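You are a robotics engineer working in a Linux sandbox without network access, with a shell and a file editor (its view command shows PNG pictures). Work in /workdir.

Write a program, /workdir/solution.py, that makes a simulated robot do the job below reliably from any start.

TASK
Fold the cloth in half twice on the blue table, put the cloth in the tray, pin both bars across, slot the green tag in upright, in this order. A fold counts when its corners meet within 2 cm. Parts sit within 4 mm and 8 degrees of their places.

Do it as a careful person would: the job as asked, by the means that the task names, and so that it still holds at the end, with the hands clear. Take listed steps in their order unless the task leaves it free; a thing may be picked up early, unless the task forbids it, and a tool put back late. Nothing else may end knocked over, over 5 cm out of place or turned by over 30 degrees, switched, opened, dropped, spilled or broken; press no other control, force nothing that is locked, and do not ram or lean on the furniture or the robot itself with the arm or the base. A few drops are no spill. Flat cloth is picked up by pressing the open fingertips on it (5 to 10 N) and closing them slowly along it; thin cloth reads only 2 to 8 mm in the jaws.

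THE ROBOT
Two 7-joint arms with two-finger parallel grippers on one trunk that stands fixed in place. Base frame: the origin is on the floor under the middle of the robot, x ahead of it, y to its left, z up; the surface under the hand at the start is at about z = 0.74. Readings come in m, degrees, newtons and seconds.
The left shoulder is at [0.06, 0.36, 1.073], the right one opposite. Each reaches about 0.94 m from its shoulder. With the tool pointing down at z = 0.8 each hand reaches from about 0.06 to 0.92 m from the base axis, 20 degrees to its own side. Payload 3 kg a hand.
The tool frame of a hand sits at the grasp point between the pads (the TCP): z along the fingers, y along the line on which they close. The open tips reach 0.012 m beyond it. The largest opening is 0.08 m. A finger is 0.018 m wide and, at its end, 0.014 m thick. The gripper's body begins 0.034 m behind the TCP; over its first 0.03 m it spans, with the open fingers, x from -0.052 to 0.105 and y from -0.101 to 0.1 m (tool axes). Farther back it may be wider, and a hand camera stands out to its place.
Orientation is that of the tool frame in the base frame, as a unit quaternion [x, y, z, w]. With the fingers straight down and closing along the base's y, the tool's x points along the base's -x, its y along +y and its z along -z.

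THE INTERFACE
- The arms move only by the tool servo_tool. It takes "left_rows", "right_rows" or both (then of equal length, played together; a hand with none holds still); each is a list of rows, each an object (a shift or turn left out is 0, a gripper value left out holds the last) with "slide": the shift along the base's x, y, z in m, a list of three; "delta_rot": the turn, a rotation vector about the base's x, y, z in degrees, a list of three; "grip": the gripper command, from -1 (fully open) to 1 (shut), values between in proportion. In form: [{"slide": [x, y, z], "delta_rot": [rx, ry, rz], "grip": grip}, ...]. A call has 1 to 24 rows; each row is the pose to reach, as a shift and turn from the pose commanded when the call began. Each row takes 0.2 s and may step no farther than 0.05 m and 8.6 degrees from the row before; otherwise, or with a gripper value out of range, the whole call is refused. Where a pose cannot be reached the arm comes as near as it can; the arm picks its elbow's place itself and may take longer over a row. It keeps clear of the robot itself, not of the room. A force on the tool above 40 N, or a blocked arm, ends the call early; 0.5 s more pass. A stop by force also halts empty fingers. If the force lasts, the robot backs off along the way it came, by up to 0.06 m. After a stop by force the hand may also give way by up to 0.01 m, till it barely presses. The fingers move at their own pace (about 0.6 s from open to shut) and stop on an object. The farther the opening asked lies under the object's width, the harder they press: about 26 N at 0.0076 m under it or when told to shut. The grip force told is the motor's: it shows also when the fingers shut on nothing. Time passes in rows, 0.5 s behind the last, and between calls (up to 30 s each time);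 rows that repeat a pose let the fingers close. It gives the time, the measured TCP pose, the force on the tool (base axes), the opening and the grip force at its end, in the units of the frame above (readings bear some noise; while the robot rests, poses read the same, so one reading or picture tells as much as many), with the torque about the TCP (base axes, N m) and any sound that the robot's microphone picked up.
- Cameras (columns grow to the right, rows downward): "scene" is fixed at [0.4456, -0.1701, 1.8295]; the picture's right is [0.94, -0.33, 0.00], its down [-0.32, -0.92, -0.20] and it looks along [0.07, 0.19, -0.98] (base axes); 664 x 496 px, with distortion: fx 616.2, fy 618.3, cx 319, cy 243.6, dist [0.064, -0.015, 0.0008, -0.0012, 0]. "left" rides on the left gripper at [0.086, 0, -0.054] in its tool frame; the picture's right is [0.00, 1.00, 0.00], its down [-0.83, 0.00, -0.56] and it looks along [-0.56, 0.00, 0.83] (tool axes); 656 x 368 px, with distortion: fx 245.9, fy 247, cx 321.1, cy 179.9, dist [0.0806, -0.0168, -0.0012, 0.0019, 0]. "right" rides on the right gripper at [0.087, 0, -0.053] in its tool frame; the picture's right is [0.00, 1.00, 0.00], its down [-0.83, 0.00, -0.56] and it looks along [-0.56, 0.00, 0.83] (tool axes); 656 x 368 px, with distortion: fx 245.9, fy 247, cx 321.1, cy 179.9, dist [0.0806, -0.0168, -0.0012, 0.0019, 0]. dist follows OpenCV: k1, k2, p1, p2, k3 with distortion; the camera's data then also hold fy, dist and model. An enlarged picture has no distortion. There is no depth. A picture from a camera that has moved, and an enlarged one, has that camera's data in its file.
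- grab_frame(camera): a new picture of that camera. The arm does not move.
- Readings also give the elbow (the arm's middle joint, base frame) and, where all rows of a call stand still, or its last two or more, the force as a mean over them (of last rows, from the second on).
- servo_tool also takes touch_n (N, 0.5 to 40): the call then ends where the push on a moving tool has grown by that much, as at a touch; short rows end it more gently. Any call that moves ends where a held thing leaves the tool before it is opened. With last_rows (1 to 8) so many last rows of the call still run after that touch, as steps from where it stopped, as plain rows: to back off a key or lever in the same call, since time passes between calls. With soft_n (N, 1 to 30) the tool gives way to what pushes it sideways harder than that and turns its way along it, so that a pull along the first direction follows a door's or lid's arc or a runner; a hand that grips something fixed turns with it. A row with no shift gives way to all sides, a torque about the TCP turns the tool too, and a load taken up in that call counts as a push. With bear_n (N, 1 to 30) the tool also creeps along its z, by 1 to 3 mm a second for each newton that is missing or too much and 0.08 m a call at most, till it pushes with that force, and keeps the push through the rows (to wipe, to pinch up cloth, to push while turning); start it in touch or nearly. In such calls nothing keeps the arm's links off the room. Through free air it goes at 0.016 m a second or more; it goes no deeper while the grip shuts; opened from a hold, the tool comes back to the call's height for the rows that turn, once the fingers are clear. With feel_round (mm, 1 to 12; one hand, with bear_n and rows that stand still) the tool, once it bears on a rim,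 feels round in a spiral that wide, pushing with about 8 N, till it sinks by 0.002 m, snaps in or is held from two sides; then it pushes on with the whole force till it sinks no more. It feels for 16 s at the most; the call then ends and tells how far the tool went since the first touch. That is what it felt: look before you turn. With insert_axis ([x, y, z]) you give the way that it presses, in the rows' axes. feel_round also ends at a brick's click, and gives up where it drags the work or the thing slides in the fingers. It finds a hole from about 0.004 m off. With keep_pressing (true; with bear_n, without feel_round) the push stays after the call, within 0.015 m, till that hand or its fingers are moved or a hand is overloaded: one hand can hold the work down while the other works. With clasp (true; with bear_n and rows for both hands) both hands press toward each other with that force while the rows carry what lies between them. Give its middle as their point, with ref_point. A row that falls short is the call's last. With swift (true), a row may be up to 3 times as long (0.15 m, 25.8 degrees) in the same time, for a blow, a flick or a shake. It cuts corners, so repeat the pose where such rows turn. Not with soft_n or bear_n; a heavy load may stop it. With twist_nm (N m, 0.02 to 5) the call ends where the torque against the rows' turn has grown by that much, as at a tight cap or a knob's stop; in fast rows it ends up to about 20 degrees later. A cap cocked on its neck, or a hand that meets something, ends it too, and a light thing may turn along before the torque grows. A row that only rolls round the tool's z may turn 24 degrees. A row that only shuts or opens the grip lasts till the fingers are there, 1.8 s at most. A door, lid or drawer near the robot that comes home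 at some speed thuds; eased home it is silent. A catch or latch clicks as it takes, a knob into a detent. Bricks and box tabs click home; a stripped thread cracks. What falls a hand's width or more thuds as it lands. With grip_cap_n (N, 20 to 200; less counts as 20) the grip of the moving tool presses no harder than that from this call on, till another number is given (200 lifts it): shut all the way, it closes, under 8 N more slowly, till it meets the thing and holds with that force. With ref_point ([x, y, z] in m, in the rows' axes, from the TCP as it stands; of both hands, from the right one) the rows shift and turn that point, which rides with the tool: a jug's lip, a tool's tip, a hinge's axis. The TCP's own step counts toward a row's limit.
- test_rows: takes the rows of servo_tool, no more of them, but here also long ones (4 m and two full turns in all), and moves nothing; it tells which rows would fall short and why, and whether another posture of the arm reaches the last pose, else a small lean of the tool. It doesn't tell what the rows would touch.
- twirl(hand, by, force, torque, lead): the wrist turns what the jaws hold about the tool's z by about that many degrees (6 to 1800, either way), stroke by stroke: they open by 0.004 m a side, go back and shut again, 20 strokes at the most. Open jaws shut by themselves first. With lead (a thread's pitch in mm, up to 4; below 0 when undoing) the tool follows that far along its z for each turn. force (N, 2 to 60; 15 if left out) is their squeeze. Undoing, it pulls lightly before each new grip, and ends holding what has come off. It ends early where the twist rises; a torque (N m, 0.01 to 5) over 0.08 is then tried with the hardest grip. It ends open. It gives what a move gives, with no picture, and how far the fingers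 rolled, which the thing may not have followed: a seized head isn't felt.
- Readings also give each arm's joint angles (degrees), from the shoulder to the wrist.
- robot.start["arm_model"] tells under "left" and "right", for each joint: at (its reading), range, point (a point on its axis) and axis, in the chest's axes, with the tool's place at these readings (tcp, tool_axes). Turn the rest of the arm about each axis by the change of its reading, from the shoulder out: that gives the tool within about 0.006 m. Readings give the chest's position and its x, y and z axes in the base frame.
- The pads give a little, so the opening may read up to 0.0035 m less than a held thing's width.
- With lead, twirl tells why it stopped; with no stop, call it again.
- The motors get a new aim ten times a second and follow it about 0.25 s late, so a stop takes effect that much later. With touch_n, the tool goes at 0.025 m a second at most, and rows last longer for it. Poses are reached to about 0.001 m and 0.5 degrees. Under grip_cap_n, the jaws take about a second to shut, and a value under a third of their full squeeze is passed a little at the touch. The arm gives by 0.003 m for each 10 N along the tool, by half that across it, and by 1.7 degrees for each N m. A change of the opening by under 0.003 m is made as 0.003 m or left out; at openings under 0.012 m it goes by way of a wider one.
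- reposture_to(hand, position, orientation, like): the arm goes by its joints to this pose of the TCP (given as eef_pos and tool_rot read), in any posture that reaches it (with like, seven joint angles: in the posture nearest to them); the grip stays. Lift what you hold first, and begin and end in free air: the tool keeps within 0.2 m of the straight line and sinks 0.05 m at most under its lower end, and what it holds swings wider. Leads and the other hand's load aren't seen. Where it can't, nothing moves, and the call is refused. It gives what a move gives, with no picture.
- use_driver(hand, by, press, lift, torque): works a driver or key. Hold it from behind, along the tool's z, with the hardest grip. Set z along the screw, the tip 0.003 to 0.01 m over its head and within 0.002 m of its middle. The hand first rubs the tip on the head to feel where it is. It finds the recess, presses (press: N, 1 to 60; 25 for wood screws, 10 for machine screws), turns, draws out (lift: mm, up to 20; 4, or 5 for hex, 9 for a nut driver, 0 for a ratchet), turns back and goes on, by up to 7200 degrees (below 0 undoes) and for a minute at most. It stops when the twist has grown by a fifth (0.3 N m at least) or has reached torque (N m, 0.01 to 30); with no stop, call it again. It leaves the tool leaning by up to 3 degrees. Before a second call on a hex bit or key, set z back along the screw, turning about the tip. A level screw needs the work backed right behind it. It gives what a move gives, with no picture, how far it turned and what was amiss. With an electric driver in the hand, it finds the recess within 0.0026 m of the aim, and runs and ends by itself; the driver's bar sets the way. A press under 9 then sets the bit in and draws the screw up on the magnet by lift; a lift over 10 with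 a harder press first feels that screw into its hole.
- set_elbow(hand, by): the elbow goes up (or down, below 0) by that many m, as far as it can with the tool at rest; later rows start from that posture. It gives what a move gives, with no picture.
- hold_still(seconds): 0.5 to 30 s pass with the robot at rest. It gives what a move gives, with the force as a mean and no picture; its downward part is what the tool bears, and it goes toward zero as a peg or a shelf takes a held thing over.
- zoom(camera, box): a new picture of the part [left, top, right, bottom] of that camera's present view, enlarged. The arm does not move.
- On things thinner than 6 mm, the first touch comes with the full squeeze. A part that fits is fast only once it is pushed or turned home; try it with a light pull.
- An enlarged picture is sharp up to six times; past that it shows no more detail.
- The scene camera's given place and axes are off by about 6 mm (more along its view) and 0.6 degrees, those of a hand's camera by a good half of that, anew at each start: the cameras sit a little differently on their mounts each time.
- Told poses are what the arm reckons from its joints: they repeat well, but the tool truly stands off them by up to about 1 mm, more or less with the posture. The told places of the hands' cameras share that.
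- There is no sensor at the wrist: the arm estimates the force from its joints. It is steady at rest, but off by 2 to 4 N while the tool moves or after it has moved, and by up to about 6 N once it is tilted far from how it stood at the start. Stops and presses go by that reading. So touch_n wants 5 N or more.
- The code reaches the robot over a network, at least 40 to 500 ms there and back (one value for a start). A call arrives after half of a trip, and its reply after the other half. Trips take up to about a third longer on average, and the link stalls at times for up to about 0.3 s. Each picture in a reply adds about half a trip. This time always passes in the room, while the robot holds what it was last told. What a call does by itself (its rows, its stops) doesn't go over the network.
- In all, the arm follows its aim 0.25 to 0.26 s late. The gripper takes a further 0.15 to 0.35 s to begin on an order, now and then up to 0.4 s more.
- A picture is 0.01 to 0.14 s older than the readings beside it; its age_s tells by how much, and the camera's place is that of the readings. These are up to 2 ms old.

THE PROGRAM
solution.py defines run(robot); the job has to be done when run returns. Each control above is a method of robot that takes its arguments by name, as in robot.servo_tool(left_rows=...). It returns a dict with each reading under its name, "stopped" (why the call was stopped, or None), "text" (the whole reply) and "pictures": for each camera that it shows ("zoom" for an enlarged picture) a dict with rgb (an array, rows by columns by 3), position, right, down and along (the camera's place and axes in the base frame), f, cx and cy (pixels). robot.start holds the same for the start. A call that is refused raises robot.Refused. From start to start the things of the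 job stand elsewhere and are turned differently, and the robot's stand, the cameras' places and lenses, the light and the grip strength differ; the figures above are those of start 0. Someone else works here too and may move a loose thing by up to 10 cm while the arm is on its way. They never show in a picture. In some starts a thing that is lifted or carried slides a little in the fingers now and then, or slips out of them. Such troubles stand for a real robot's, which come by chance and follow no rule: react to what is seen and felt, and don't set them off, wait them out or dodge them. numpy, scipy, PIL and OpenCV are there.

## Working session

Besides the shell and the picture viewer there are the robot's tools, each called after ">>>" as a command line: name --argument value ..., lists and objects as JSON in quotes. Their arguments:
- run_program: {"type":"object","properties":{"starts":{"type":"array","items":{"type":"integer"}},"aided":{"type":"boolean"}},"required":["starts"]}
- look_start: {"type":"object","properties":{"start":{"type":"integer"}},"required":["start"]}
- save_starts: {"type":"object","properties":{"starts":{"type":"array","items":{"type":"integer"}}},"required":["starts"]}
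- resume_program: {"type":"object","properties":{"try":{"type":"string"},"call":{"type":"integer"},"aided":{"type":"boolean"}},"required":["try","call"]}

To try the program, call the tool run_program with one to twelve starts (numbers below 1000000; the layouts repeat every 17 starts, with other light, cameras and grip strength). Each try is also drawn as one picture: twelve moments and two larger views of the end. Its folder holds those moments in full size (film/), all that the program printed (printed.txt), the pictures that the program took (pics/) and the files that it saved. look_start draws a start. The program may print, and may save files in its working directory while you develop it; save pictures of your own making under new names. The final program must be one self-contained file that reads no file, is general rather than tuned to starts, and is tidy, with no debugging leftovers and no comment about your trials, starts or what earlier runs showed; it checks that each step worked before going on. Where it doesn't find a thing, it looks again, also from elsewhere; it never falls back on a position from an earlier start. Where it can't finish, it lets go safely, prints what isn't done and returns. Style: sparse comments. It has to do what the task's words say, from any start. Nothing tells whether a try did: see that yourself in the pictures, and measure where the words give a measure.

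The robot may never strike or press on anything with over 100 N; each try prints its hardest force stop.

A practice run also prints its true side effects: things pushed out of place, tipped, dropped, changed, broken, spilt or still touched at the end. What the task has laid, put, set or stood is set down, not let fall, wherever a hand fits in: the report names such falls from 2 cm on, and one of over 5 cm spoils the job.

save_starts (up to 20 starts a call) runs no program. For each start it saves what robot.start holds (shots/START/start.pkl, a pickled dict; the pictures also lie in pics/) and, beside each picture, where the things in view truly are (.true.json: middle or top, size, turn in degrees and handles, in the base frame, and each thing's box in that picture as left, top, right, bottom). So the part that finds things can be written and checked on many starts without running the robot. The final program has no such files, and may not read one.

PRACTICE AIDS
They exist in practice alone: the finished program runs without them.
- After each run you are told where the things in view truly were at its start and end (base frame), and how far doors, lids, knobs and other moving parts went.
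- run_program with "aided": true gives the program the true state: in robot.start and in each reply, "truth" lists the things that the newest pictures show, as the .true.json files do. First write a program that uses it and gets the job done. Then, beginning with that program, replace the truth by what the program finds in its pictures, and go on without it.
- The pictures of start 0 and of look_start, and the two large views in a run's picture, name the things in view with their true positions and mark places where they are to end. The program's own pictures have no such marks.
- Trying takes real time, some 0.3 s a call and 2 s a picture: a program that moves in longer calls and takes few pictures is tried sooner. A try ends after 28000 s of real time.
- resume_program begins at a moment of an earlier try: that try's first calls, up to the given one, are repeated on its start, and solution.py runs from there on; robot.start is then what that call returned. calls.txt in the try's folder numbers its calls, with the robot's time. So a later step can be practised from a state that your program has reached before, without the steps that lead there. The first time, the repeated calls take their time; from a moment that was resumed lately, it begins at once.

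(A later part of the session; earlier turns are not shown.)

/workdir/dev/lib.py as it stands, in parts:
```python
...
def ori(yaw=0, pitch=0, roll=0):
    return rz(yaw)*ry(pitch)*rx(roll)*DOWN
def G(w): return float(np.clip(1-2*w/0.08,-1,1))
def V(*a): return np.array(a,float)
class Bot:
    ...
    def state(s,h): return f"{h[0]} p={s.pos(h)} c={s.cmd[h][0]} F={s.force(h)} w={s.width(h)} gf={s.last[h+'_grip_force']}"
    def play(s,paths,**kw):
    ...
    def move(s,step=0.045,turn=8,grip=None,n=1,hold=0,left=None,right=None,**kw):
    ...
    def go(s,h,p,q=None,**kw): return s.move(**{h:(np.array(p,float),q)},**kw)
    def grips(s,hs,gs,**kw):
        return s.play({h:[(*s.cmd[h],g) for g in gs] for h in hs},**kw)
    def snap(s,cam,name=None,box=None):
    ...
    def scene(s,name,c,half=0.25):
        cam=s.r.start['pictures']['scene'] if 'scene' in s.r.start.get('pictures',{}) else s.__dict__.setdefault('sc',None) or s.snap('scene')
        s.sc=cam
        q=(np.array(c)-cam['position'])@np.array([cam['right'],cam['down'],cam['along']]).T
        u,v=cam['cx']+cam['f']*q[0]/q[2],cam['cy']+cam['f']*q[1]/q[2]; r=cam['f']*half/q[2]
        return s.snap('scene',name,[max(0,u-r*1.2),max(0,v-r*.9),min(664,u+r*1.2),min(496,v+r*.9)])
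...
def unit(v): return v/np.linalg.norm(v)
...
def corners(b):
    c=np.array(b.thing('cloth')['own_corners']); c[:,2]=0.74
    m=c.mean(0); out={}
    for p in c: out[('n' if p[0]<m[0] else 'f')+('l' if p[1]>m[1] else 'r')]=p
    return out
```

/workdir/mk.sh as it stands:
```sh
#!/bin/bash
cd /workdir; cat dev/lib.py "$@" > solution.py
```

View /workdir/view/a.png

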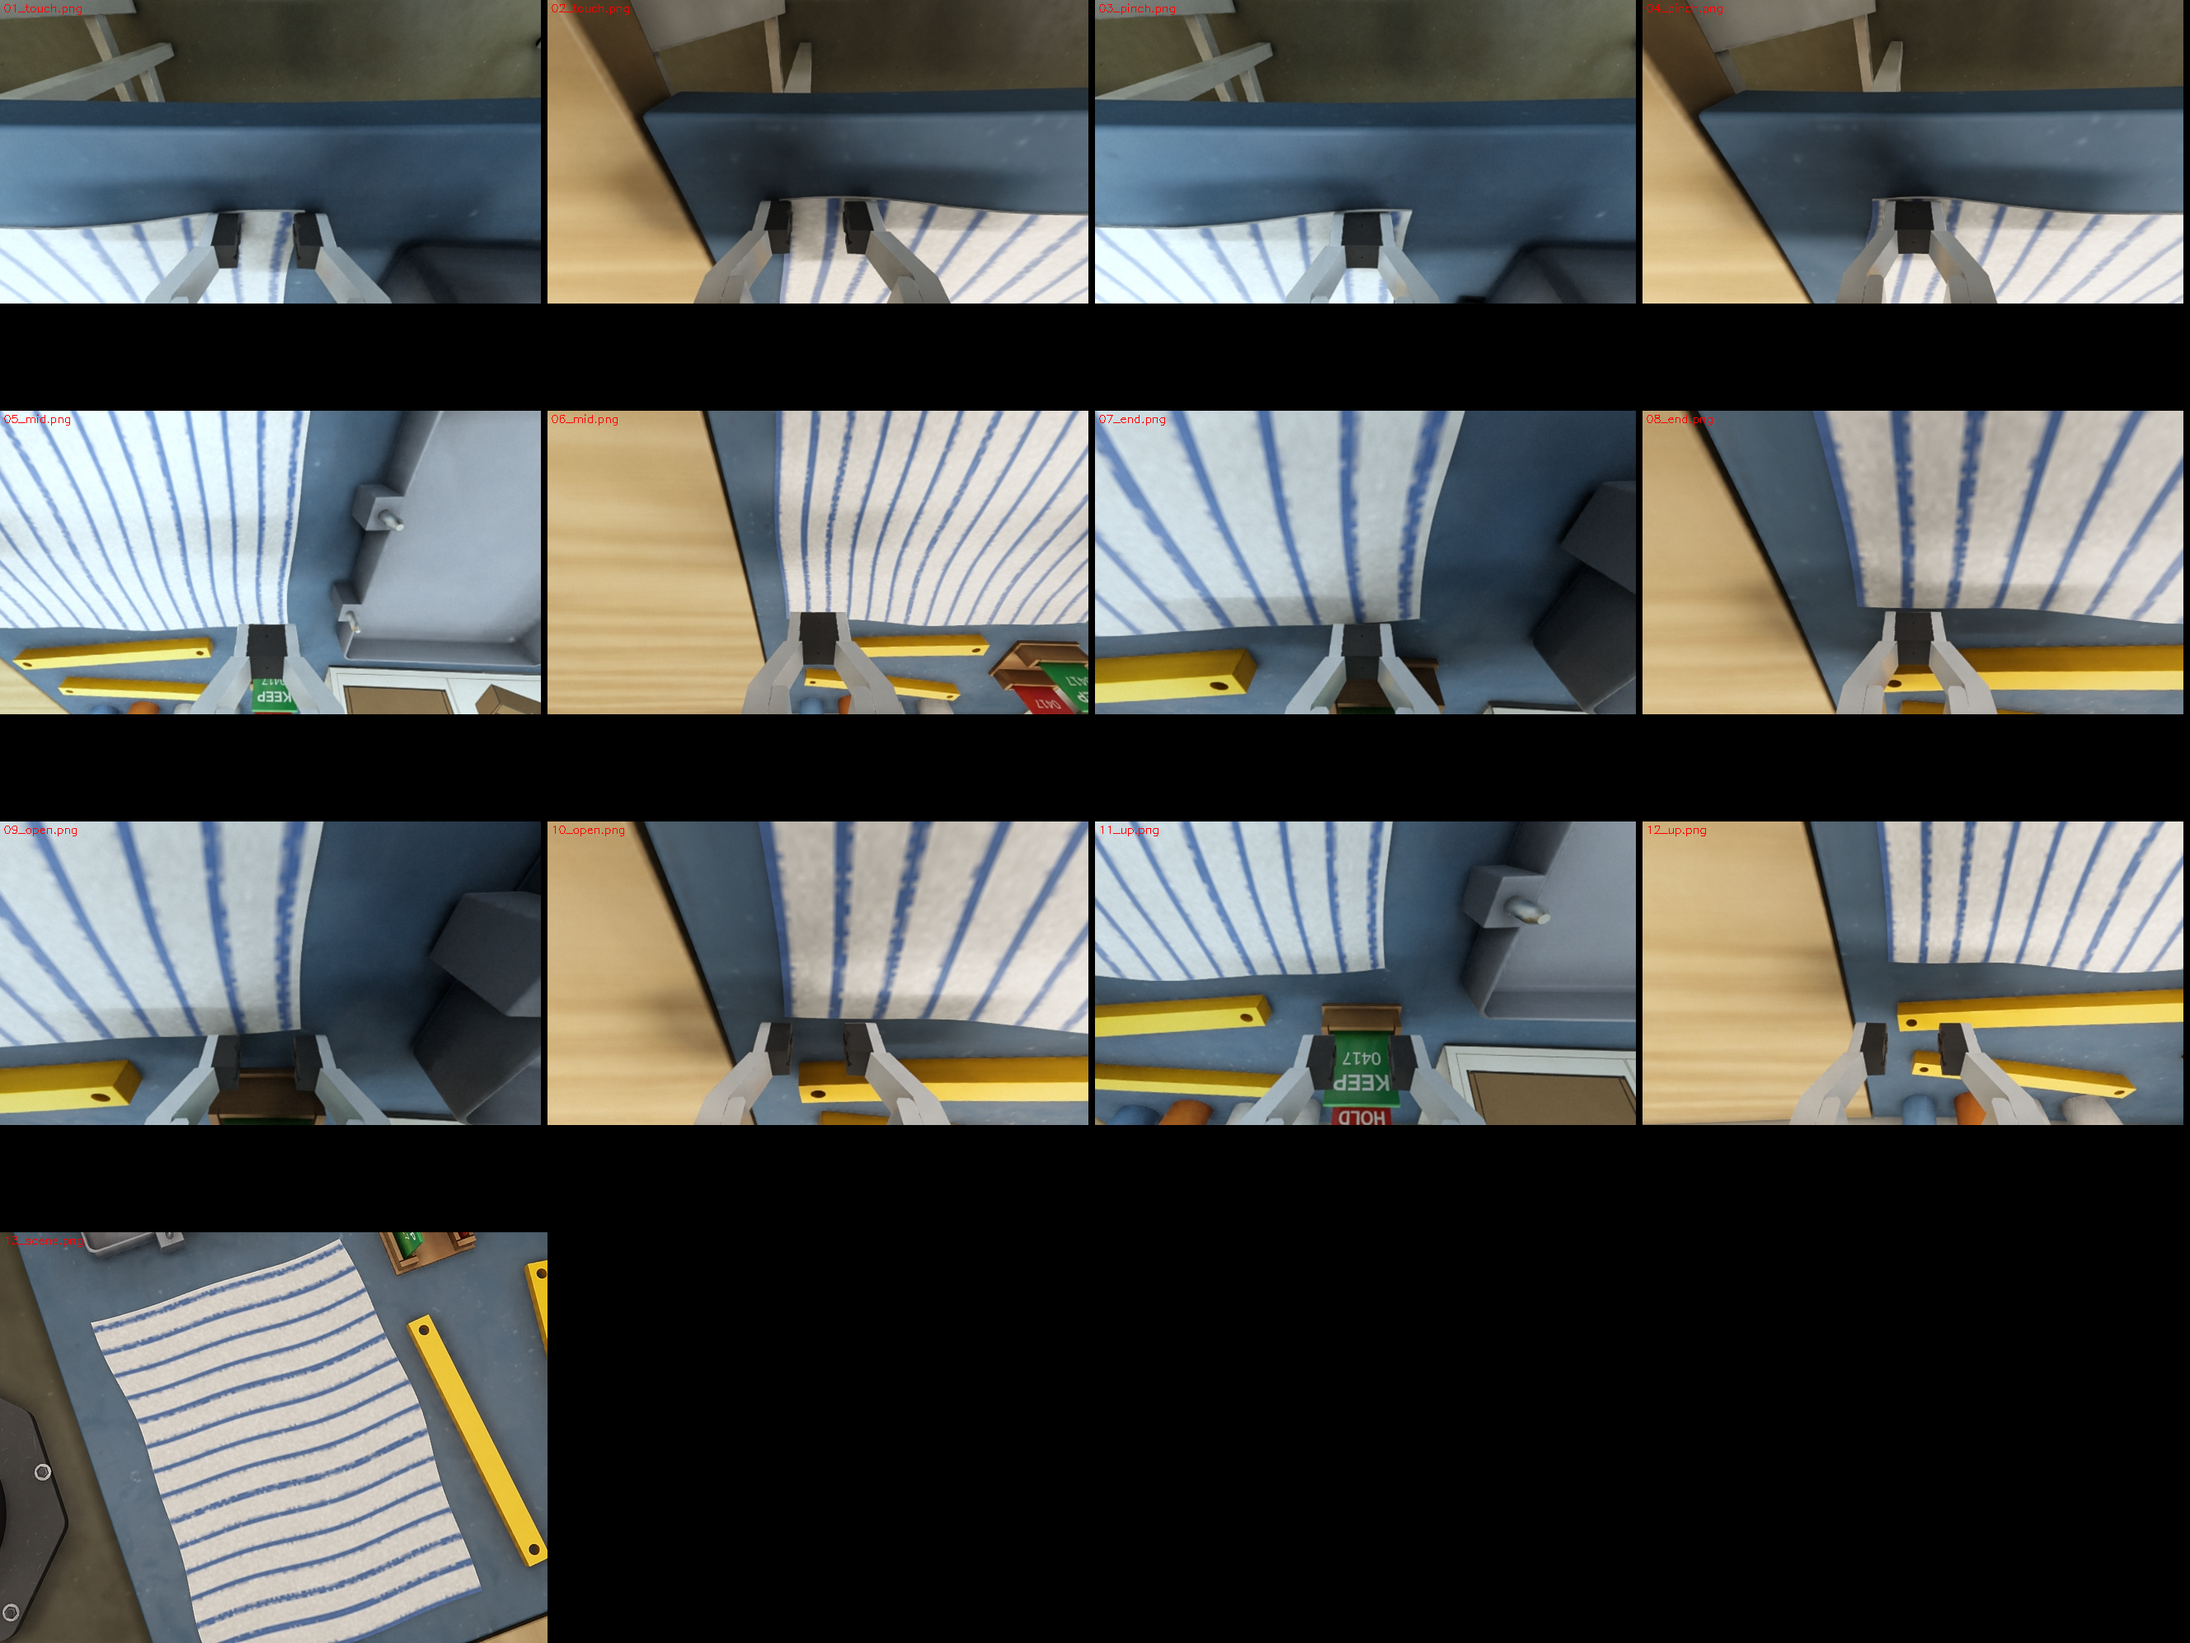

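```bash
cd /workdir; cat >> dev/lib.py <<'EOF'
_LOG=open('log.txt','w')
def print(*a):
    _LOG.write(' '.join(str(x) for x in a)+'\n'); _LOG.flush()
EOF
cat > last.sh <<'EOF'
#!/bin/bash
# usage: last.sh cols [glob] [run]
d=$(ls -d /workdir/runs/${3}* | tail -1); echo $d; cd $d
python3 /workdir/mont.py /workdir/view/a.png ${1:-3} ${2:-[0-9]*.png}
EOF
cat > mont.py <<'EOF'
import sys,cv2,numpy as np,os
out=sys.argv[1]; cols=int(sys.argv[2]); fs=sys.argv[3:]
W=int(os.environ.get('W',1600))//cols
ims=[cv2.imread(f) for f in fs]
ims=[cv2.resize(i,(W,i.shape[0]*W//i.shape[1]),interpolation=cv2.INTER_AREA) for i in ims]
rows=[]
for k in range(0,len(ims),cols):
    H=max(i.shape[0] for i in ims[k:k+cols]); row=np.zeros((H,W*cols,3),np.uint8)
    for j,(f,i) in enumerate(zip(fs[k:k+cols],ims[k:k+cols])):
        row[:i.shape[0],j*W:(j+1)*W]=i
        cv2.putText(row,f[-34:-4],(j*W+4,14),0,0.45,(0,0,255),1)
    rows.append(row)
cv2.imwrite(out,np.vstack(rows))
EOF
cat > dev/e3.py <<'EOF'
def hold(b,h):
    b.last=b.r.hold_still(seconds=0.5); print('   hold',b.state(h))
def run(robot):
    b=Bot(robot); t0=time.time(); h='right'
    b.move(left=(V(0.45,0.4,1.0),ori()),right=(V(0.62,-0.323,0.80),ori(90)),grip=G(0.04))
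    b.go(h,V(0.62,-0.326,0.76))
    b.go(h,b.cmd[h][0]-V(0,0,0.015),step=0.002,touch_n=5); hold(b,h)
    for i in range(6):
        r=b.go(h,b.cmd[h][0]-V(0,0,0.0005),hold=1); hold(b,h)
        if r['stopped']: break
    b.go(h,b.cmd[h][0]+Z*0.03)
    for k,(w0,dz,mode) in enumerate([(0.04,0.001,0),(0.03,0.001,0),(0.04,0,5),(0.03,0,5),(0.024,0.001,0),(0.04,0.0,0)]):
        b.snap('right','x'); c=corners(b)
        p=c['nr']+(c['nl']-c['nr'])*(0.12+0.1*k)+V(0.012,0,0.025)
        print('TEST',w0,dz,mode)
        b.go(h,p+Z*0.02,ori(),grip=G(w0),hold=2); b.go(h,p)
        b.go(h,b.cmd[h][0]-V(0,0,0.018),step=0.002,touch_n=5)
        if dz: b.go(h,b.cmd[h][0]-Z*dz,hold=1)
        n=8
        kw=dict(bear_n=mode) if mode else {}
        b.grips([h],[G(w0*max(0,1-(i+1)/n)) for i in range(n+3)],**kw)
        b.snap(h,'pinch')
        b.grips([h],[G(w0*min(1,(i+1)/4)) for i in range(6)])
        b.go(h,b.cmd[h][0]+Z*0.03)
    print('real',time.time()-t0)
EOF
./mk.sh dev/e3.py
```

```text
(no output)
```

>>> run_program --starts '[0]' --aided true

```text
start 0: the program ran to its end; ended at 139 s after 68 calls; force stops 0; side effects: none; picture: runs/006_start0/film.png
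truly, at the start (base frame, m): cloth middle [0.53, -0.129, 0.741], its own corners [[0.395, 0.058, 0.741], [0.396, -0.302, 0.742], [0.656, -0.311, 0.741], [0.655, 0.049, 0.741]], 100% lying open; blue table top [0.649, 0.315, 0.74], turned -90.0 degrees; tray top [0.545, 0.215, 0.744], turned -90.0 degrees; keeper bar middle [0.703, -0.179, 0.748], turned -86.0 degrees; keeper bar middle [0.805, -0.166, 0.748], turned -99.0 degrees; green tag middle [0.705, 0.03, 0.78], turned -90.0 degrees; tray middle [0.539, 0.215, 0.767], turned -90.0 degrees; leaflet middle [0.843, 0.325, 0.873], turned -90.0 degrees; swatch pad middle [0.6, 0.415, 0.752], turned -180.0 degrees; binding roll middle [0.46, 0.415, 0.756], turned 90.0 degrees; red tag middle [0.765, 0.03, 0.78], turned -90.0 degrees; brown mailer right inner wall middle [0.52, 0.514, 0.741], turned to 0.0 degrees (shut 90.0, open 0.0); brown mailer right wall top middle [0.52, 0.545, 0.741], turned to 0.0 degrees (shut 90.0, open 0.0); brown mailer right back ear middle [0.612, 0.582, 0.741], turned to 0.0 degrees (shut 90.0, open 0.0); brown mailer right outer wall middle [0.52, 0.578, 0.741], turned to 0.0 degrees (shut 90.0, open 0.0)
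truly, at the end (base frame, m): cloth middle [0.509, -0.149, 0.741], its own corners [[0.363, 0.022, 0.741], [0.383, -0.314, 0.742], [0.642, -0.325, 0.741], [0.622, 0.035, 0.741]], 100% lying open; blue table top [0.649, 0.315, 0.74], turned -90.0 degrees; tray top [0.545, 0.215, 0.744], turned -90.0 degrees; keeper bar middle [0.703, -0.179, 0.748], turned -86.0 degrees; keeper bar middle [0.805, -0.166, 0.748], turned -99.0 degrees; green tag middle [0.705, 0.03, 0.78], turned -90.0 degrees; binding roll middle [0.46, 0.415, 0.756], turned 90.0 degrees; swatch pad middle [0.6, 0.415, 0.752], turned -180.0 degrees; brown mailer right inner wall middle [0.52, 0.514, 0.741], turned to 0.0 degrees (shut 90.0, open 0.0); brown mailer right wall top middle [0.52, 0.545, 0.741], turned to 0.0 degrees (shut 90.0, open 0.0); brown mailer right front ear middle [0.428, 0.582, 0.741], turned to -0.0 degrees (shut 90.0, open 0.0); brown mailer right outer wall middle [0.52, 0.578, 0.741], turned to 0.0 degrees (shut 90.0, open 0.0); tray middle [0.539, 0.215, 0.767], turned -90.0 degrees; brown mailer right back ear middle [0.612, 0.582, 0.741], turned to 0.0 degrees (shut 90.0, open 0.0); brown mailer front wall middle [0.427, 0.71, 0.741], turned to 0.0 degrees (shut 90.0, open 0.0); red tag middle [0.765, 0.03, 0.78], turned -90.0 degrees
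truly, parts that move: brown mailer right inner wall turns from 90 (shut) to 0 (open) degrees: 0 at the start, 0 to 0 on the way, 0 at the end; brown mailer right wall top turns from 90 (shut) to 0 (open) degrees: 0 at the start, 0 to 0 on the way, 0 at the end; brown mailer right back ear turns from 90 (shut) to 0 (open) degrees: 0 at the start, 0 to 0 on the way, 0 at the end; brown mailer right outer wall turns from 90 (shut) to 0 (open) degrees: 0 at the start, 0 to 0 on the way, 0 at the end; brown mailer right lid wing turns from 90 (shut) to 0 (open) degrees: 0 at the start, 0 to 0 on the way, 0 at the end; brown mailer right front ear turns from 90 (shut) to 0 (open) degrees: -0 at the start, -0 to -0 on the way, -0 at the end; brown mailer front wall turns from 90 (shut) to 0 (open) degrees: 0 at the start, 0 to 0 on the way, 0 at the end
```

```bash
cd /workdir; ./last.sh 3 '*pinch.png'; cut -c1-170 $(ls -d runs/*|tail -1)/log.txt | grep -v '^x cloth'
```

```text
/workdir/runs/006_start0
t=3.1 l p=[0.4498 0.3992 1.0002] c=[0.45 0.4  1.  ] F=[ 1.4 -0.2 -0.1] w=0.0401 gf=0.2 | r p=[ 0.6199 -0.3231  0.8001] c=[ 0.62  -0.323  0.8  ] F=[-2.4 -0.7  0.8] w=0.040
t=4.2 r p=[ 0.6194 -0.3263  0.7599] c=[ 0.62  -0.326  0.76 ] F=[-1.2 -1.7 -0.3] w=0.0401 gf=0.1 
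t=6.2 r p=[ 0.6198 -0.326   0.7514] c=[ 0.6198 -0.326   0.7514] F=[-0.8 -1.3  1.2] w=0.0401 gf=0.1 stopped in row 7 (right hand): the force on the tool changed by as much
   hold r p=[ 0.6198 -0.3261  0.7514] c=[ 0.6198 -0.326   0.7514] F=[-0.9 -1.3  1.1] w=0.0401 gf=0.0
t=8.6 r p=[ 0.6198 -0.326   0.7513] c=[ 0.6198 -0.326   0.7509] F=[-1.  -1.5  3.4] w=0.0401 gf=0.2 
   hold r p=[ 0.6198 -0.326   0.7513] c=[ 0.6198 -0.326   0.7509] F=[-0.9 -1.5  3.4] w=0.0401 gf=0.1
t=11.0 r p=[ 0.6198 -0.326   0.7513] c=[ 0.6198 -0.326   0.7504] F=[-1.  -1.5  3.5] w=0.0401 gf=0.1 
   hold r p=[ 0.6198 -0.326   0.7513] c=[ 0.6198 -0.326   0.7504] F=[-1.  -1.5  3.5] w=0.0401 gf=0.2
t=13.3 r p=[ 0.6198 -0.326   0.7513] c=[ 0.6198 -0.326   0.7499] F=[-0.9 -1.5  3.4] w=0.0401 gf=0.0 
   hold r p=[ 0.6198 -0.326   0.7513] c=[ 0.6198 -0.326   0.7499] F=[-1.  -1.5  3.4] w=0.0401 gf=0.2
t=15.7 r p=[ 0.6199 -0.326   0.7512] c=[ 0.6198 -0.326   0.7494] F=[-1.5 -1.5  5.8] w=0.0401 gf=0.5 
   hold r p=[ 0.6199 -0.326   0.7512] c=[ 0.6198 -0.326   0.7494] F=[-1.4 -1.6  5.8] w=0.0401 gf=0.7
t=18.0 r p=[ 0.6199 -0.326   0.7512] c=[ 0.6198 -0.326   0.7489] F=[-1.4 -1.6  5.8] w=0.0401 gf=0.1 
   hold r p=[ 0.6199 -0.326   0.7512] c=[ 0.6198 -0.326   0.7489] F=[-1.4 -1.6  5.8] w=0.0401 gf=0.7
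t=20.4 r p=[ 0.62   -0.326   0.7512] c=[ 0.6198 -0.326   0.7484] F=[-2.2 -1.6  8. ] w=0.0403 gf=0.5 
   hold r p=[ 0.62   -0.326   0.7512] c=[ 0.6198 -0.326   0.7484] F=[-2.2 -1.7  8.1] w=0.0403 gf=1.0
t=22.5 r p=[ 0.6198 -0.3264  0.7779] c=[ 0.6198 -0.326   0.7784] F=[-0.3 -1.5 -0.5] w=0.0401 gf=0.1 
TEST 0.04 0.001 0
t=26.3 r p=[ 0.4078 -0.2589  0.7846] c=[ 0.4079 -0.2588  0.785 ] F=[ 1.1 -0.9  0.3] w=0.0401 gf=0.1 
t=27.3 r p=[ 0.4074 -0.2586  0.7647] c=[ 0.4079 -0.2588  0.765 ] F=[-2.2 -1.5  1.2] w=0.0401 gf=0.1 
t=29.7 r p=[ 0.4085 -0.2588  0.7531] c=[ 0.4085 -0.2588  0.7531] F=[-1.6 -1.   3. ] w=0.0401 gf=0.1 stopped in row 9 (right hand): the force on the tool changed by as muc
t=30.8 r p=[ 0.4085 -0.2588  0.7531] c=[ 0.4085 -0.2588  0.7521] F=[-1.5 -1.1  3.3] w=0.0401 gf=0.1 
t=35.5 r p=[ 0.4085 -0.2593  0.753 ] c=[ 0.4085 -0.2588  0.7521] F=[-0.9  0.2  3.6] w=0.0025 gf=25.8 
pinch cloth [[0.382, 0.038, 0.741], [0.397, -0.286, 0.741], [0.651, -0.319, 0.741], [0.642, 0.041, 0.741]] top 0.756 open 1.0 ctr [0.524, -0.14, 0.741]
t=43.2 r p=[ 0.4081 -0.2591  0.753 ] c=[ 0.4085 -0.2588  0.7521] F=[-1.7  0.3  4.5] w=0.0395 gf=0.0 
t=44.2 r p=[ 0.408  -0.2584  0.7811] c=[ 0.4085 -0.2588  0.7821] F=[-1.3 -0.1 -1.6] w=0.0401 gf=0.0 
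TEST 0.03 0.001 0
t=46.5 r p=[ 0.403  -0.2323  0.7847] c=[ 0.4034 -0.2319  0.785 ] F=[-1.2 -2.9  1.6] w=0.03 gf=0.1 
t=47.4 r p=[ 0.402  -0.2321  0.7645] c=[ 0.4034 -0.2319  0.765 ] F=[-1.6 -2.5  1. ] w=0.03 gf=0.1 
t=49.9 r p=[ 0.4028 -0.2323  0.7532] c=[ 0.4028 -0.2323  0.7532] F=[-0.9 -0.9  1.9] w=0.03 gf=0.0 stopped in row 9 (right hand): the force on the tool changed by as much 
t=51.0 r p=[ 0.4028 -0.2323  0.7531] c=[ 0.4028 -0.2323  0.7522] F=[-1.3 -0.7  3.4] w=0.03 gf=0.2 
t=56.3 r p=[ 0.4028 -0.2324  0.753 ] c=[ 0.4028 -0.2323  0.7522] F=[-1.1 -0.7  3.4] w=0.0 gf=20.5 
pinch cloth [[0.382, 0.038, 0.741], [0.391, -0.298, 0.742], [0.65, -0.319, 0.741], [0.642, 0.041, 0.741]] top 0.749 open 1.0 ctr [0.523, -0.14, 0.741]
t=59.6 r p=[ 0.403  -0.2322  0.753 ] c=[ 0.4028 -0.2323  0.7522] F=[-0.7 -0.9  3.2] w=0.0295 gf=0.1 
t=60.7 r p=[ 0.4026 -0.2318  0.7817] c=[ 0.4028 -0.2323  0.7822] F=[0.8 0.1 1.1] w=0.0296 gf=0.1 
TEST 0.04 0 5
t=62.4 r p=[ 0.4019 -0.1987  0.7851] c=[ 0.4022 -0.1993  0.785 ] F=[-1.4  0.1  1. ] w=0.0397 gf=0.0 
t=63.3 r p=[ 0.402  -0.1988  0.7649] c=[ 0.4022 -0.1993  0.765 ] F=[-0.2  1.1 -0.3] w=0.0397 gf=0.1 
t=65.8 r p=[ 0.4027 -0.1984  0.7534] c=[ 0.4027 -0.1984  0.7534] F=[-0.8 -0.1  0.5] w=0.0397 gf=0.1 stopped in row 9 (right hand): the force on the tool changed by as muc
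t=72.1 r p=[ 0.4029 -0.1988  0.7531] c=[ 0.4029 -0.1988  0.7531] F=[-0.2  0.2  4.6] w=0.0023 gf=26.3 
pinch cloth [[0.37, 0.021, 0.741], [0.388, -0.293, 0.742], [0.646, -0.321, 0.741], [0.63, 0.037, 0.741]] top 0.755 open 0.98 ctr [0.519, -0.145, 0.741]
t=85.4 r p=[ 0.4028 -0.1988  0.7537] c=[ 0.4029 -0.1988  0.7531] F=[-0.1  0.2  0.2] w=0.0403 gf=0.0 
t=86.3 r p=[ 0.4014 -0.1986  0.7812] c=[ 0.4029 -0.1988  0.7831] F=[-0.6 -0.4 -1. ] w=0.0403 gf=0.0 
TEST 0.03 0 5
t=88.1 r p=[ 0.3969 -0.1708  0.7833] c=[ 0.3976 -0.1708  0.785 ] F=[-0.6 -2.6 -0.8] w=0.0302 gf=0.0 
t=89.0 r p=[ 0.3969 -0.1712  0.7634] c=[ 0.3976 -0.1708  0.765 ] F=[-0.7 -0.7  0.4] w=0.0302 gf=0.1 
t=91.4 r p=[ 0.397  -0.1709  0.7531] c=[ 0.397  -0.1709  0.7531] F=[-0.9 -1.3  0.4] w=0.0302 gf=0.0 stopped in row 9 (right hand): the force on the tool changed by as muc
t=100.5 r p=[ 0.3972 -0.1705  0.7528] c=[ 0.3972 -0.1705  0.7528] F=[-1.7 -1.5  5.2] w=0.0023 gf=8.6 
pinch cloth [[0.363, 0.016, 0.741], [0.38, -0.292, 0.742], [0.637, -0.324, 0.741], [0.623, 0.035, 0.741]] top 0.759 open 0.96 ctr [0.511, -0.147, 0.742]
t=103.9 r p=[ 0.3971 -0.1706  0.7534] c=[ 0.3972 -0.1705  0.7528] F=[-1.  -0.8 -0.3] w=0.0295 gf=0.1 
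t=104.9 r p=[ 0.3971 -0.1705  0.7812] c=[ 0.3972 -0.1705  0.7828] F=[-0.3 -1.1 -0.9] w=0.0295 gf=0.1 
TEST 0.024 0.001 0
t=106.5 r p=[ 0.3851 -0.1375  0.7836] c=[ 0.3856 -0.1373  0.785 ] F=[-1.1  1.   0.1] w=0.0236 gf=0.1 
t=107.5 r p=[ 0.3853 -0.1383  0.7634] c=[ 0.3856 -0.1373  0.765 ] F=[-1.8  0.9  0.4] w=0.0236 gf=0.0 
t=109.8 r p=[ 0.3851 -0.1373  0.7533] c=[ 0.3851 -0.1373  0.7533] F=[-0.9  0.5  2.8] w=0.0236 gf=0.0 stopped in row 8 (right hand): the force on the tool changed by as mu
t=110.9 r p=[ 0.3852 -0.1373  0.7532] c=[ 0.3851 -0.1373  0.7523] F=[-1.3  0.4  3.5] w=0.0236 gf=0.0 
t=120.7 r p=[ 0.3852 -0.138   0.7531] c=[ 0.3851 -0.1373  0.7523] F=[-0.5  0.8  2.9] w=0.0017 gf=0.1 
pinch cloth [[0.364, 0.023, 0.741], [0.383, -0.312, 0.742], [0.642, -0.325, 0.741], [0.624, 0.035, 0.741]] top 0.752 open 1.0 ctr [0.51, -0.149, 0.741]
t=123.9 r p=[ 0.3855 -0.1378  0.7531] c=[ 0.3851 -0.1373  0.7523] F=[0.2 1.1 3. ] w=0.0239 gf=0.0 
t=124.9 r p=[ 0.3849 -0.1382  0.7818] c=[ 0.3851 -0.1373  0.7823] F=[ 0.1  0.1 -0.6] w=0.0243 gf=0.0 
TEST 0.04 0.0 0
t=126.6 r p=[ 0.3824 -0.1059  0.7843] c=[ 0.382  -0.1055  0.785 ] F=[-0.2 -2.3 -2.5] w=0.0403 gf=0.0 
t=127.5 r p=[ 0.3827 -0.1058  0.764 ] c=[ 0.382  -0.1055  0.765 ] F=[-0.3 -1.2  0.8] w=0.0403 gf=0.2 
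t=130.0 r p=[ 0.3826 -0.1054  0.7532] c=[ 0.3826 -0.1054  0.7532] F=[-0.4 -0.9  0.1] w=0.0403 gf=0.0 stopped in row 9 (right hand): the force on the tool changed by as mu
t=134.1 r p=[ 0.3824 -0.1063  0.7534] c=[ 0.3826 -0.1054  0.7532] F=[-0.8 -0.4 -1.2] w=0.0 gf=20.7 
pinch cloth [[0.362, 0.02, 0.741], [0.383, -0.314, 0.742], [0.642, -0.325, 0.741], [0.622, 0.035, 0.741]] top 0.749 open 1.0 ctr [0.509, -0.149, 0.741]
t=137.3 r p=[ 0.3824 -0.106   0.7534] c=[ 0.3826 -0.1054  0.7532] F=[-0.9 -0.7 -1.2] w=0.0395 gf=0.1 
t=138.4 r p=[ 0.3814 -0.1062  0.7832] c=[ 0.3826 -0.1054  0.7832] F=[-1.9  0.5 -3. ] w=0.0397 gf=0.2 
real 231.5833477973938
```

View /workdir/view/a.png

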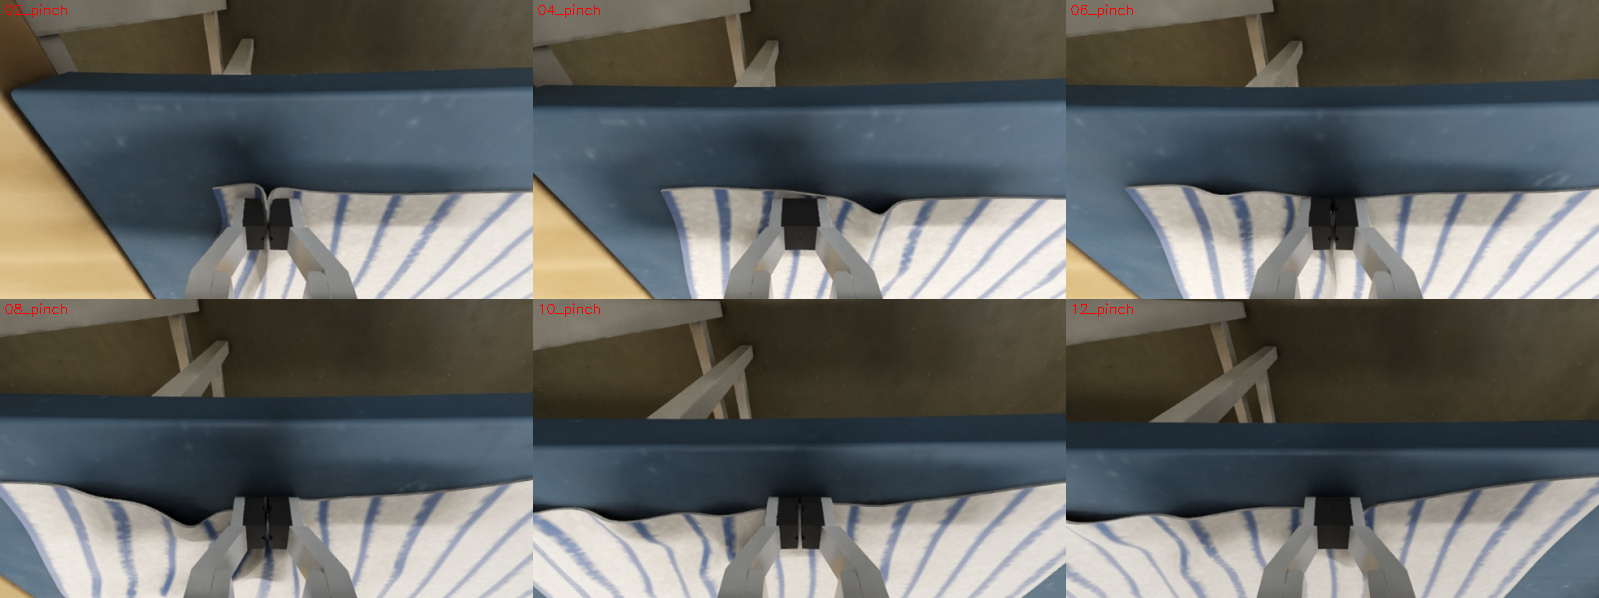

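```bash
cd /workdir; cat > dev/e2.py <<'EOF'
def run(robot):
    b=Bot(robot); t0=time.time()
    c=corners(b); w0=0.04; IN=0.007; OUT=0.010
    b.move(left=(V(0.5,0.10,1.02),ori(-90,-56)),right=(V(0.5,-0.10,0.99),ori(0)),grip=-1)
    b.snap('left','hand')
    b.move(right=(V(0.5,-0.10,0.99),ori(90)))
    b.snap('left','hand')
    b.move(right=(V(0.5,-0.10,0.99),ori(-45)))
    b.snap('left','hand')
    b.move(left=(V(0.45,0.15,1.0),ori()),right=(V(0.45,-0.25,0.99),ori(0)))
    H={'left':('nl','fl',1),'right':('nr','fr',-1)}
    ey=unit(c['nl']-c['nr']); ex=V(ey[1],-ey[0],0); yaw=np.degrees(np.arctan2(ex[1],ex[0]))
    T0,T1=0,0
    P={h:c[a]+ex*IN-s*ey*(w0/2+OUT) for h,(a,f,s) in H.items()}
    b.move(**{h:(P[h]+Z*0.08,ori(yaw,T0)) for h in H},grip=G(w0))
    b.move(**{h:(P[h]+Z*0.022,ori(yaw,T0)) for h in H},step=0.02)
    for h in H: b.go(h,b.cmd[h][0]-V(0,0,0.015),step=0.002,touch_n=5)
    n=8
    b.play({h:[(b.cmd[h][0],b.cmd[h][1],G(w0))]*3+[(b.cmd[h][0]-H[h][2]*ey*w0/2*min(1,(i+1)/n),b.cmd[h][1],G(w0*max(0,1-(i+1)/n))) for i in range(n+4)] for h in H},bear_n=5)
    for h in H: b.snap(h,'pinch')
    S={h:b.cmd[h][0] for h in H}
    E={h:c[f]-ex*0.012-s*ey*(w0+OUT)+Z*0.035 for h,(a,f,s) in H.items()}
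    N=20; paths={}
    for h in H:
        r=np.linalg.norm((E[h]-S[h])[:2])/2
        paths[h]=[(S[h]+(E[h]-S[h])*(1-np.cos(np.pi*t))/2+Z*0.8*r*np.sin(np.pi*t),ori(yaw,T0+(T1-T0)*t),1) for t in np.arange(1,N+1)/N]
    b.play({h:p[:10] for h,p in paths.items()})
    for h in H: b.snap(h,'mid')
    b.play({h:p[10:] for h,p in paths.items()})
    for h in H: b.snap(h,'end')
    b.play({h:[(b.cmd[h][0]+H[h][2]*ey*w0/2*min(1,(i+1)/4),b.cmd[h][1],G(w0*min(1,(i+1)/4))) for i in range(6)] for h in H})
    for h in H: b.snap(h,'open')
    b.move(**{h:(b.cmd[h][0]+Z*0.06,None) for h in H},step=0.02)
    b.move(left=(V(0.45,0.5,1.0),ori()),right=(V(0.45,-0.55,1.0),ori()))
    b.scene('scene',[0.53,-0.13,0.74],0.22)
    print('real',time.time()-t0)
EOF
./mk.sh dev/e2.py
```

```text
(no output)
```

>>> run_program --starts '[0]' --aided true

```text
start 0: the program ran to its end; ended at 41 s after 26 calls; force stops 0; side effects: none; picture: runs/007_start0/film.png
truly, at the start (base frame, m): cloth middle [0.53, -0.129, 0.741], its own corners [[0.395, 0.058, 0.741], [0.396, -0.302, 0.742], [0.656, -0.311, 0.741], [0.655, 0.049, 0.741]], 100% lying open; blue table top [0.649, 0.315, 0.74], turned -90.0 degrees; tray top [0.545, 0.215, 0.744], turned -90.0 degrees; keeper bar middle [0.703, -0.179, 0.748], turned -86.0 degrees; keeper bar middle [0.805, -0.166, 0.748], turned -99.0 degrees; green tag middle [0.705, 0.03, 0.78], turned -90.0 degrees; tray middle [0.539, 0.215, 0.767], turned -90.0 degrees; leaflet middle [0.843, 0.325, 0.873], turned -90.0 degrees; swatch pad middle [0.6, 0.415, 0.752], turned -180.0 degrees; binding roll middle [0.46, 0.415, 0.756], turned 90.0 degrees; red tag middle [0.765, 0.03, 0.78], turned -90.0 degrees; brown mailer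 right inner wall middle [0.52, 0.514, 0.741], turned to 0.0 degrees (shut 90.0, open 0.0); brown mailer right wall top middle [0.52, 0.545, 0.741], turned to 0.0 degrees (shut 90.0, open 0.0); brown mailer right back ear middle [0.612, 0.582, 0.741], turned to 0.0 degrees (shut 90.0, open 0.0); brown mailer right outer wall middle [0.52, 0.578, 0.741], turned to 0.0 degrees (shut 90.0, open 0.0)
truly, at the end (base frame, m): cloth middle [0.639, -0.135, 0.745], its own corners [[0.631, 0.031, 0.744], [0.63, -0.288, 0.744], [0.653, -0.314, 0.741], [0.65, 0.046, 0.741]], 44% lying open; blue table top [0.649, 0.315, 0.74], turned -90.0 degrees; tray top [0.545, 0.215, 0.744], turned -90.0 degrees; keeper bar middle [0.703, -0.179, 0.748], turned -86.0 degrees; keeper bar middle [0.805, -0.166, 0.748], turned -99.0 degrees; green tag middle [0.705, 0.03, 0.78], turned -90.0 degrees; binding roll middle [0.46, 0.415, 0.756], turned 90.0 degrees; brown mailer right inner wall middle [0.52, 0.514, 0.741], turned to 0.0 degrees (shut 90.0, open 0.0); brown mailer right wall top middle [0.52, 0.545, 0.741], turned to 0.0 degrees (shut 90.0, open 0.0); brown mailer right front ear middle [0.428, 0.582, 0.741], turned to -0.0 degrees (shut 90.0, open 0.0); brown mailer right outer wall middle [0.52, 0.578, 0.741], turned to 0.0 degrees (shut 90.0, open 0.0); blue t-shirt middle [0.464, -0.744, 0.786], its own corners (two of the hem, then the upper outer ends) [[0.562, -0.786, 0.742], [0.53, -0.768, 0.741], [0.561, -0.704, 0.77], [0.56, -0.718, 0.744]], the middle of its top edge [0.405, -0.723, 0.819], 13% lying open; swatch pad middle [0.6, 0.415, 0.752], turned -180.0 degrees; brown mailer right back ear middle [0.612, 0.582, 0.741], turned to 0.0 degrees (shut 90.0, open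 0.0); brown mailer front wall middle [0.427, 0.71, 0.741], turned to 0.0 degrees (shut 90.0, open 0.0); brown mailer middle [0.52, 0.71, 0.741], turned -90.0 degrees
truly, parts that move: brown mailer right inner wall turns from 90 (shut) to 0 (open) degrees: 0 at the start, 0 to 0 on the way, 0 at the end; brown mailer right wall top turns from 90 (shut) to 0 (open) degrees: 0 at the start, 0 to 0 on the way, 0 at the end; brown mailer right back ear turns from 90 (shut) to 0 (open) degrees: 0 at the start, 0 to 0 on the way, 0 at the end; brown mailer right outer wall turns from 90 (shut) to 0 (open) degrees: 0 at the start, 0 to 0 on the way, 0 at the end; brown mailer right front ear turns from 90 (shut) to 0 (open) degrees: -0 at the start, -0 to -0 on the way, -0 at the end; brown mailer front wall turns from 90 (shut) to 0 (open) degrees: 0 at the start, 0 to 0 on the way, 0 at the end
```

```bash
cd /workdir; W=1800 ./last.sh 3; cut -c1-190 $(ls -d runs/*|tail -1)/log.txt | tail -n +9 | uniq
```

```text
/workdir/runs/007_start0
t=18.3 l p=[0.4025 0.0283 0.7621] c=[0.4021 0.028  0.762 ] F=[0.9 1.  0.3] w=0.0401 gf=0.0 | r p=[ 0.4023 -0.2723  0.7621] c=[ 0.4029 -0.272   0.762 ] F=[-1.4 -0.2 -0.8] w=0.0401 gf=0.2 
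t=20.3 l p=[0.402  0.0272 0.7542] c=[0.402  0.0272 0.7542] F=[ 1.  -0.1  0.2] w=0.0401 gf=0.1 stopped in row 7 (left hand): the force on the tool changed by as much as was asked; the c
t=22.5 r p=[ 0.4026 -0.2721  0.7532] c=[ 0.4026 -0.2721  0.7532] F=[-0.5  0.5  1.2] w=0.0401 gf=0.1 stopped in row 7 (right hand): the force on the tool changed by as much as was asked; the 
t=26.2 l p=[0.4028 0.0072 0.754 ] c=[0.4028 0.0072 0.754 ] F=[2.2 1.9 3.7] w=0.0025 gf=26.0 | r p=[ 0.402  -0.253   0.7528] c=[ 0.402  -0.253   0.7528] F=[-4.  -1.8 16.7] w=0.0025 gf=26.4 
pinch cloth [[0.397, 0.02, 0.74], [0.395, -0.265, 0.741], [0.645, -0.313, 0.741], [0.651, 0.047, 0.741]] top 0.755 open 0.96 ctr [0.527, -0.129, 0.741]
pinch cloth [[0.396, 0.02, 0.74], [0.395, -0.265, 0.741], [0.645, -0.313, 0.741], [0.651, 0.047, 0.741]] top 0.755 open 0.96 ctr [0.527, -0.129, 0.741]
t=29.6 l p=[0.5219 0.0027 0.8585] c=[0.523  0.0031 0.8607] F=[ 0.1  0.6 -1. ] w=0.0025 gf=25.7 | r p=[ 0.5229 -0.2563  0.8592] c=[ 0.5229 -0.257   0.8607] F=[-2.2  0.6  0.7] w=0.0025 gf=26.3
mid cloth [[0.514, 0.01, 0.831], [0.517, -0.264, 0.834], [0.653, -0.314, 0.741], [0.652, 0.046, 0.741]] top 0.861 open 0.55 ctr [0.574, -0.132, 0.778]
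t=33.1 l p=[ 0.6422 -0.0013  0.7726] c=[ 0.6431 -0.001   0.775 ] F=[ 0.7  0.6 -0.9] w=0.0025 gf=26.2 | r p=[ 0.6443 -0.2608  0.7736] c=[ 0.6439 -0.261   0.775 ] F=[-1.5 -0.4  0.4] w=0.0025 g
end cloth [[0.634, 0.003, 0.745], [0.638, -0.269, 0.748], [0.653, -0.313, 0.741], [0.65, 0.046, 0.741]] top 0.775 open 0.43 ctr [0.639, -0.135, 0.746]
end cloth [[0.634, 0.003, 0.744], [0.638, -0.269, 0.749], [0.653, -0.313, 0.741], [0.65, 0.046, 0.741]] top 0.776 open 0.43 ctr [0.639, -0.135, 0.746]
t=35.7 l p=[0.6425 0.0194 0.7728] c=[0.6431 0.019  0.775 ] F=[-0.8 -0.2  0.2] w=0.0405 gf=0.1 | r p=[ 0.6441 -0.2803  0.7735] c=[ 0.6439 -0.281   0.775 ] F=[-1.  -1.1  1. ] w=0.0401 gf=0.1 
open cloth [[0.631, 0.031, 0.744], [0.63, -0.288, 0.744], [0.653, -0.314, 0.741], [0.65, 0.046, 0.741]] top 0.768 open 0.44 ctr [0.639, -0.135, 0.745]
t=37.7 l p=[0.642  0.0193 0.8322] c=[0.6431 0.019  0.835 ] F=[ 0.6  0.6 -0.3] w=0.0405 gf=0.1 | r p=[ 0.6441 -0.2803  0.8337] c=[ 0.6439 -0.281   0.835 ] F=[-1.1 -0.5 -1.7] w=0.0401 gf=0.0 
t=41.0 l p=[0.4494 0.5003 0.9981] c=[0.45 0.5  1.  ] F=[ 0.3  0.4 -0.3] w=0.0405 gf=0.1 | r p=[ 0.4503 -0.5497  0.9978] c=[ 0.45 -0.55  1.  ] F=[-0.7  0.1 -2.2] w=0.0401 gf=0.1 
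scene cloth [[0.631, 0.031, 0.744], [0.63, -0.288, 0.744], [0.653, -0.314, 0.741], [0.65, 0.046, 0.741]] top 0.768 open 0.44 ctr [0.639, -0.135, 0.745]
real 87.61348128318787
```

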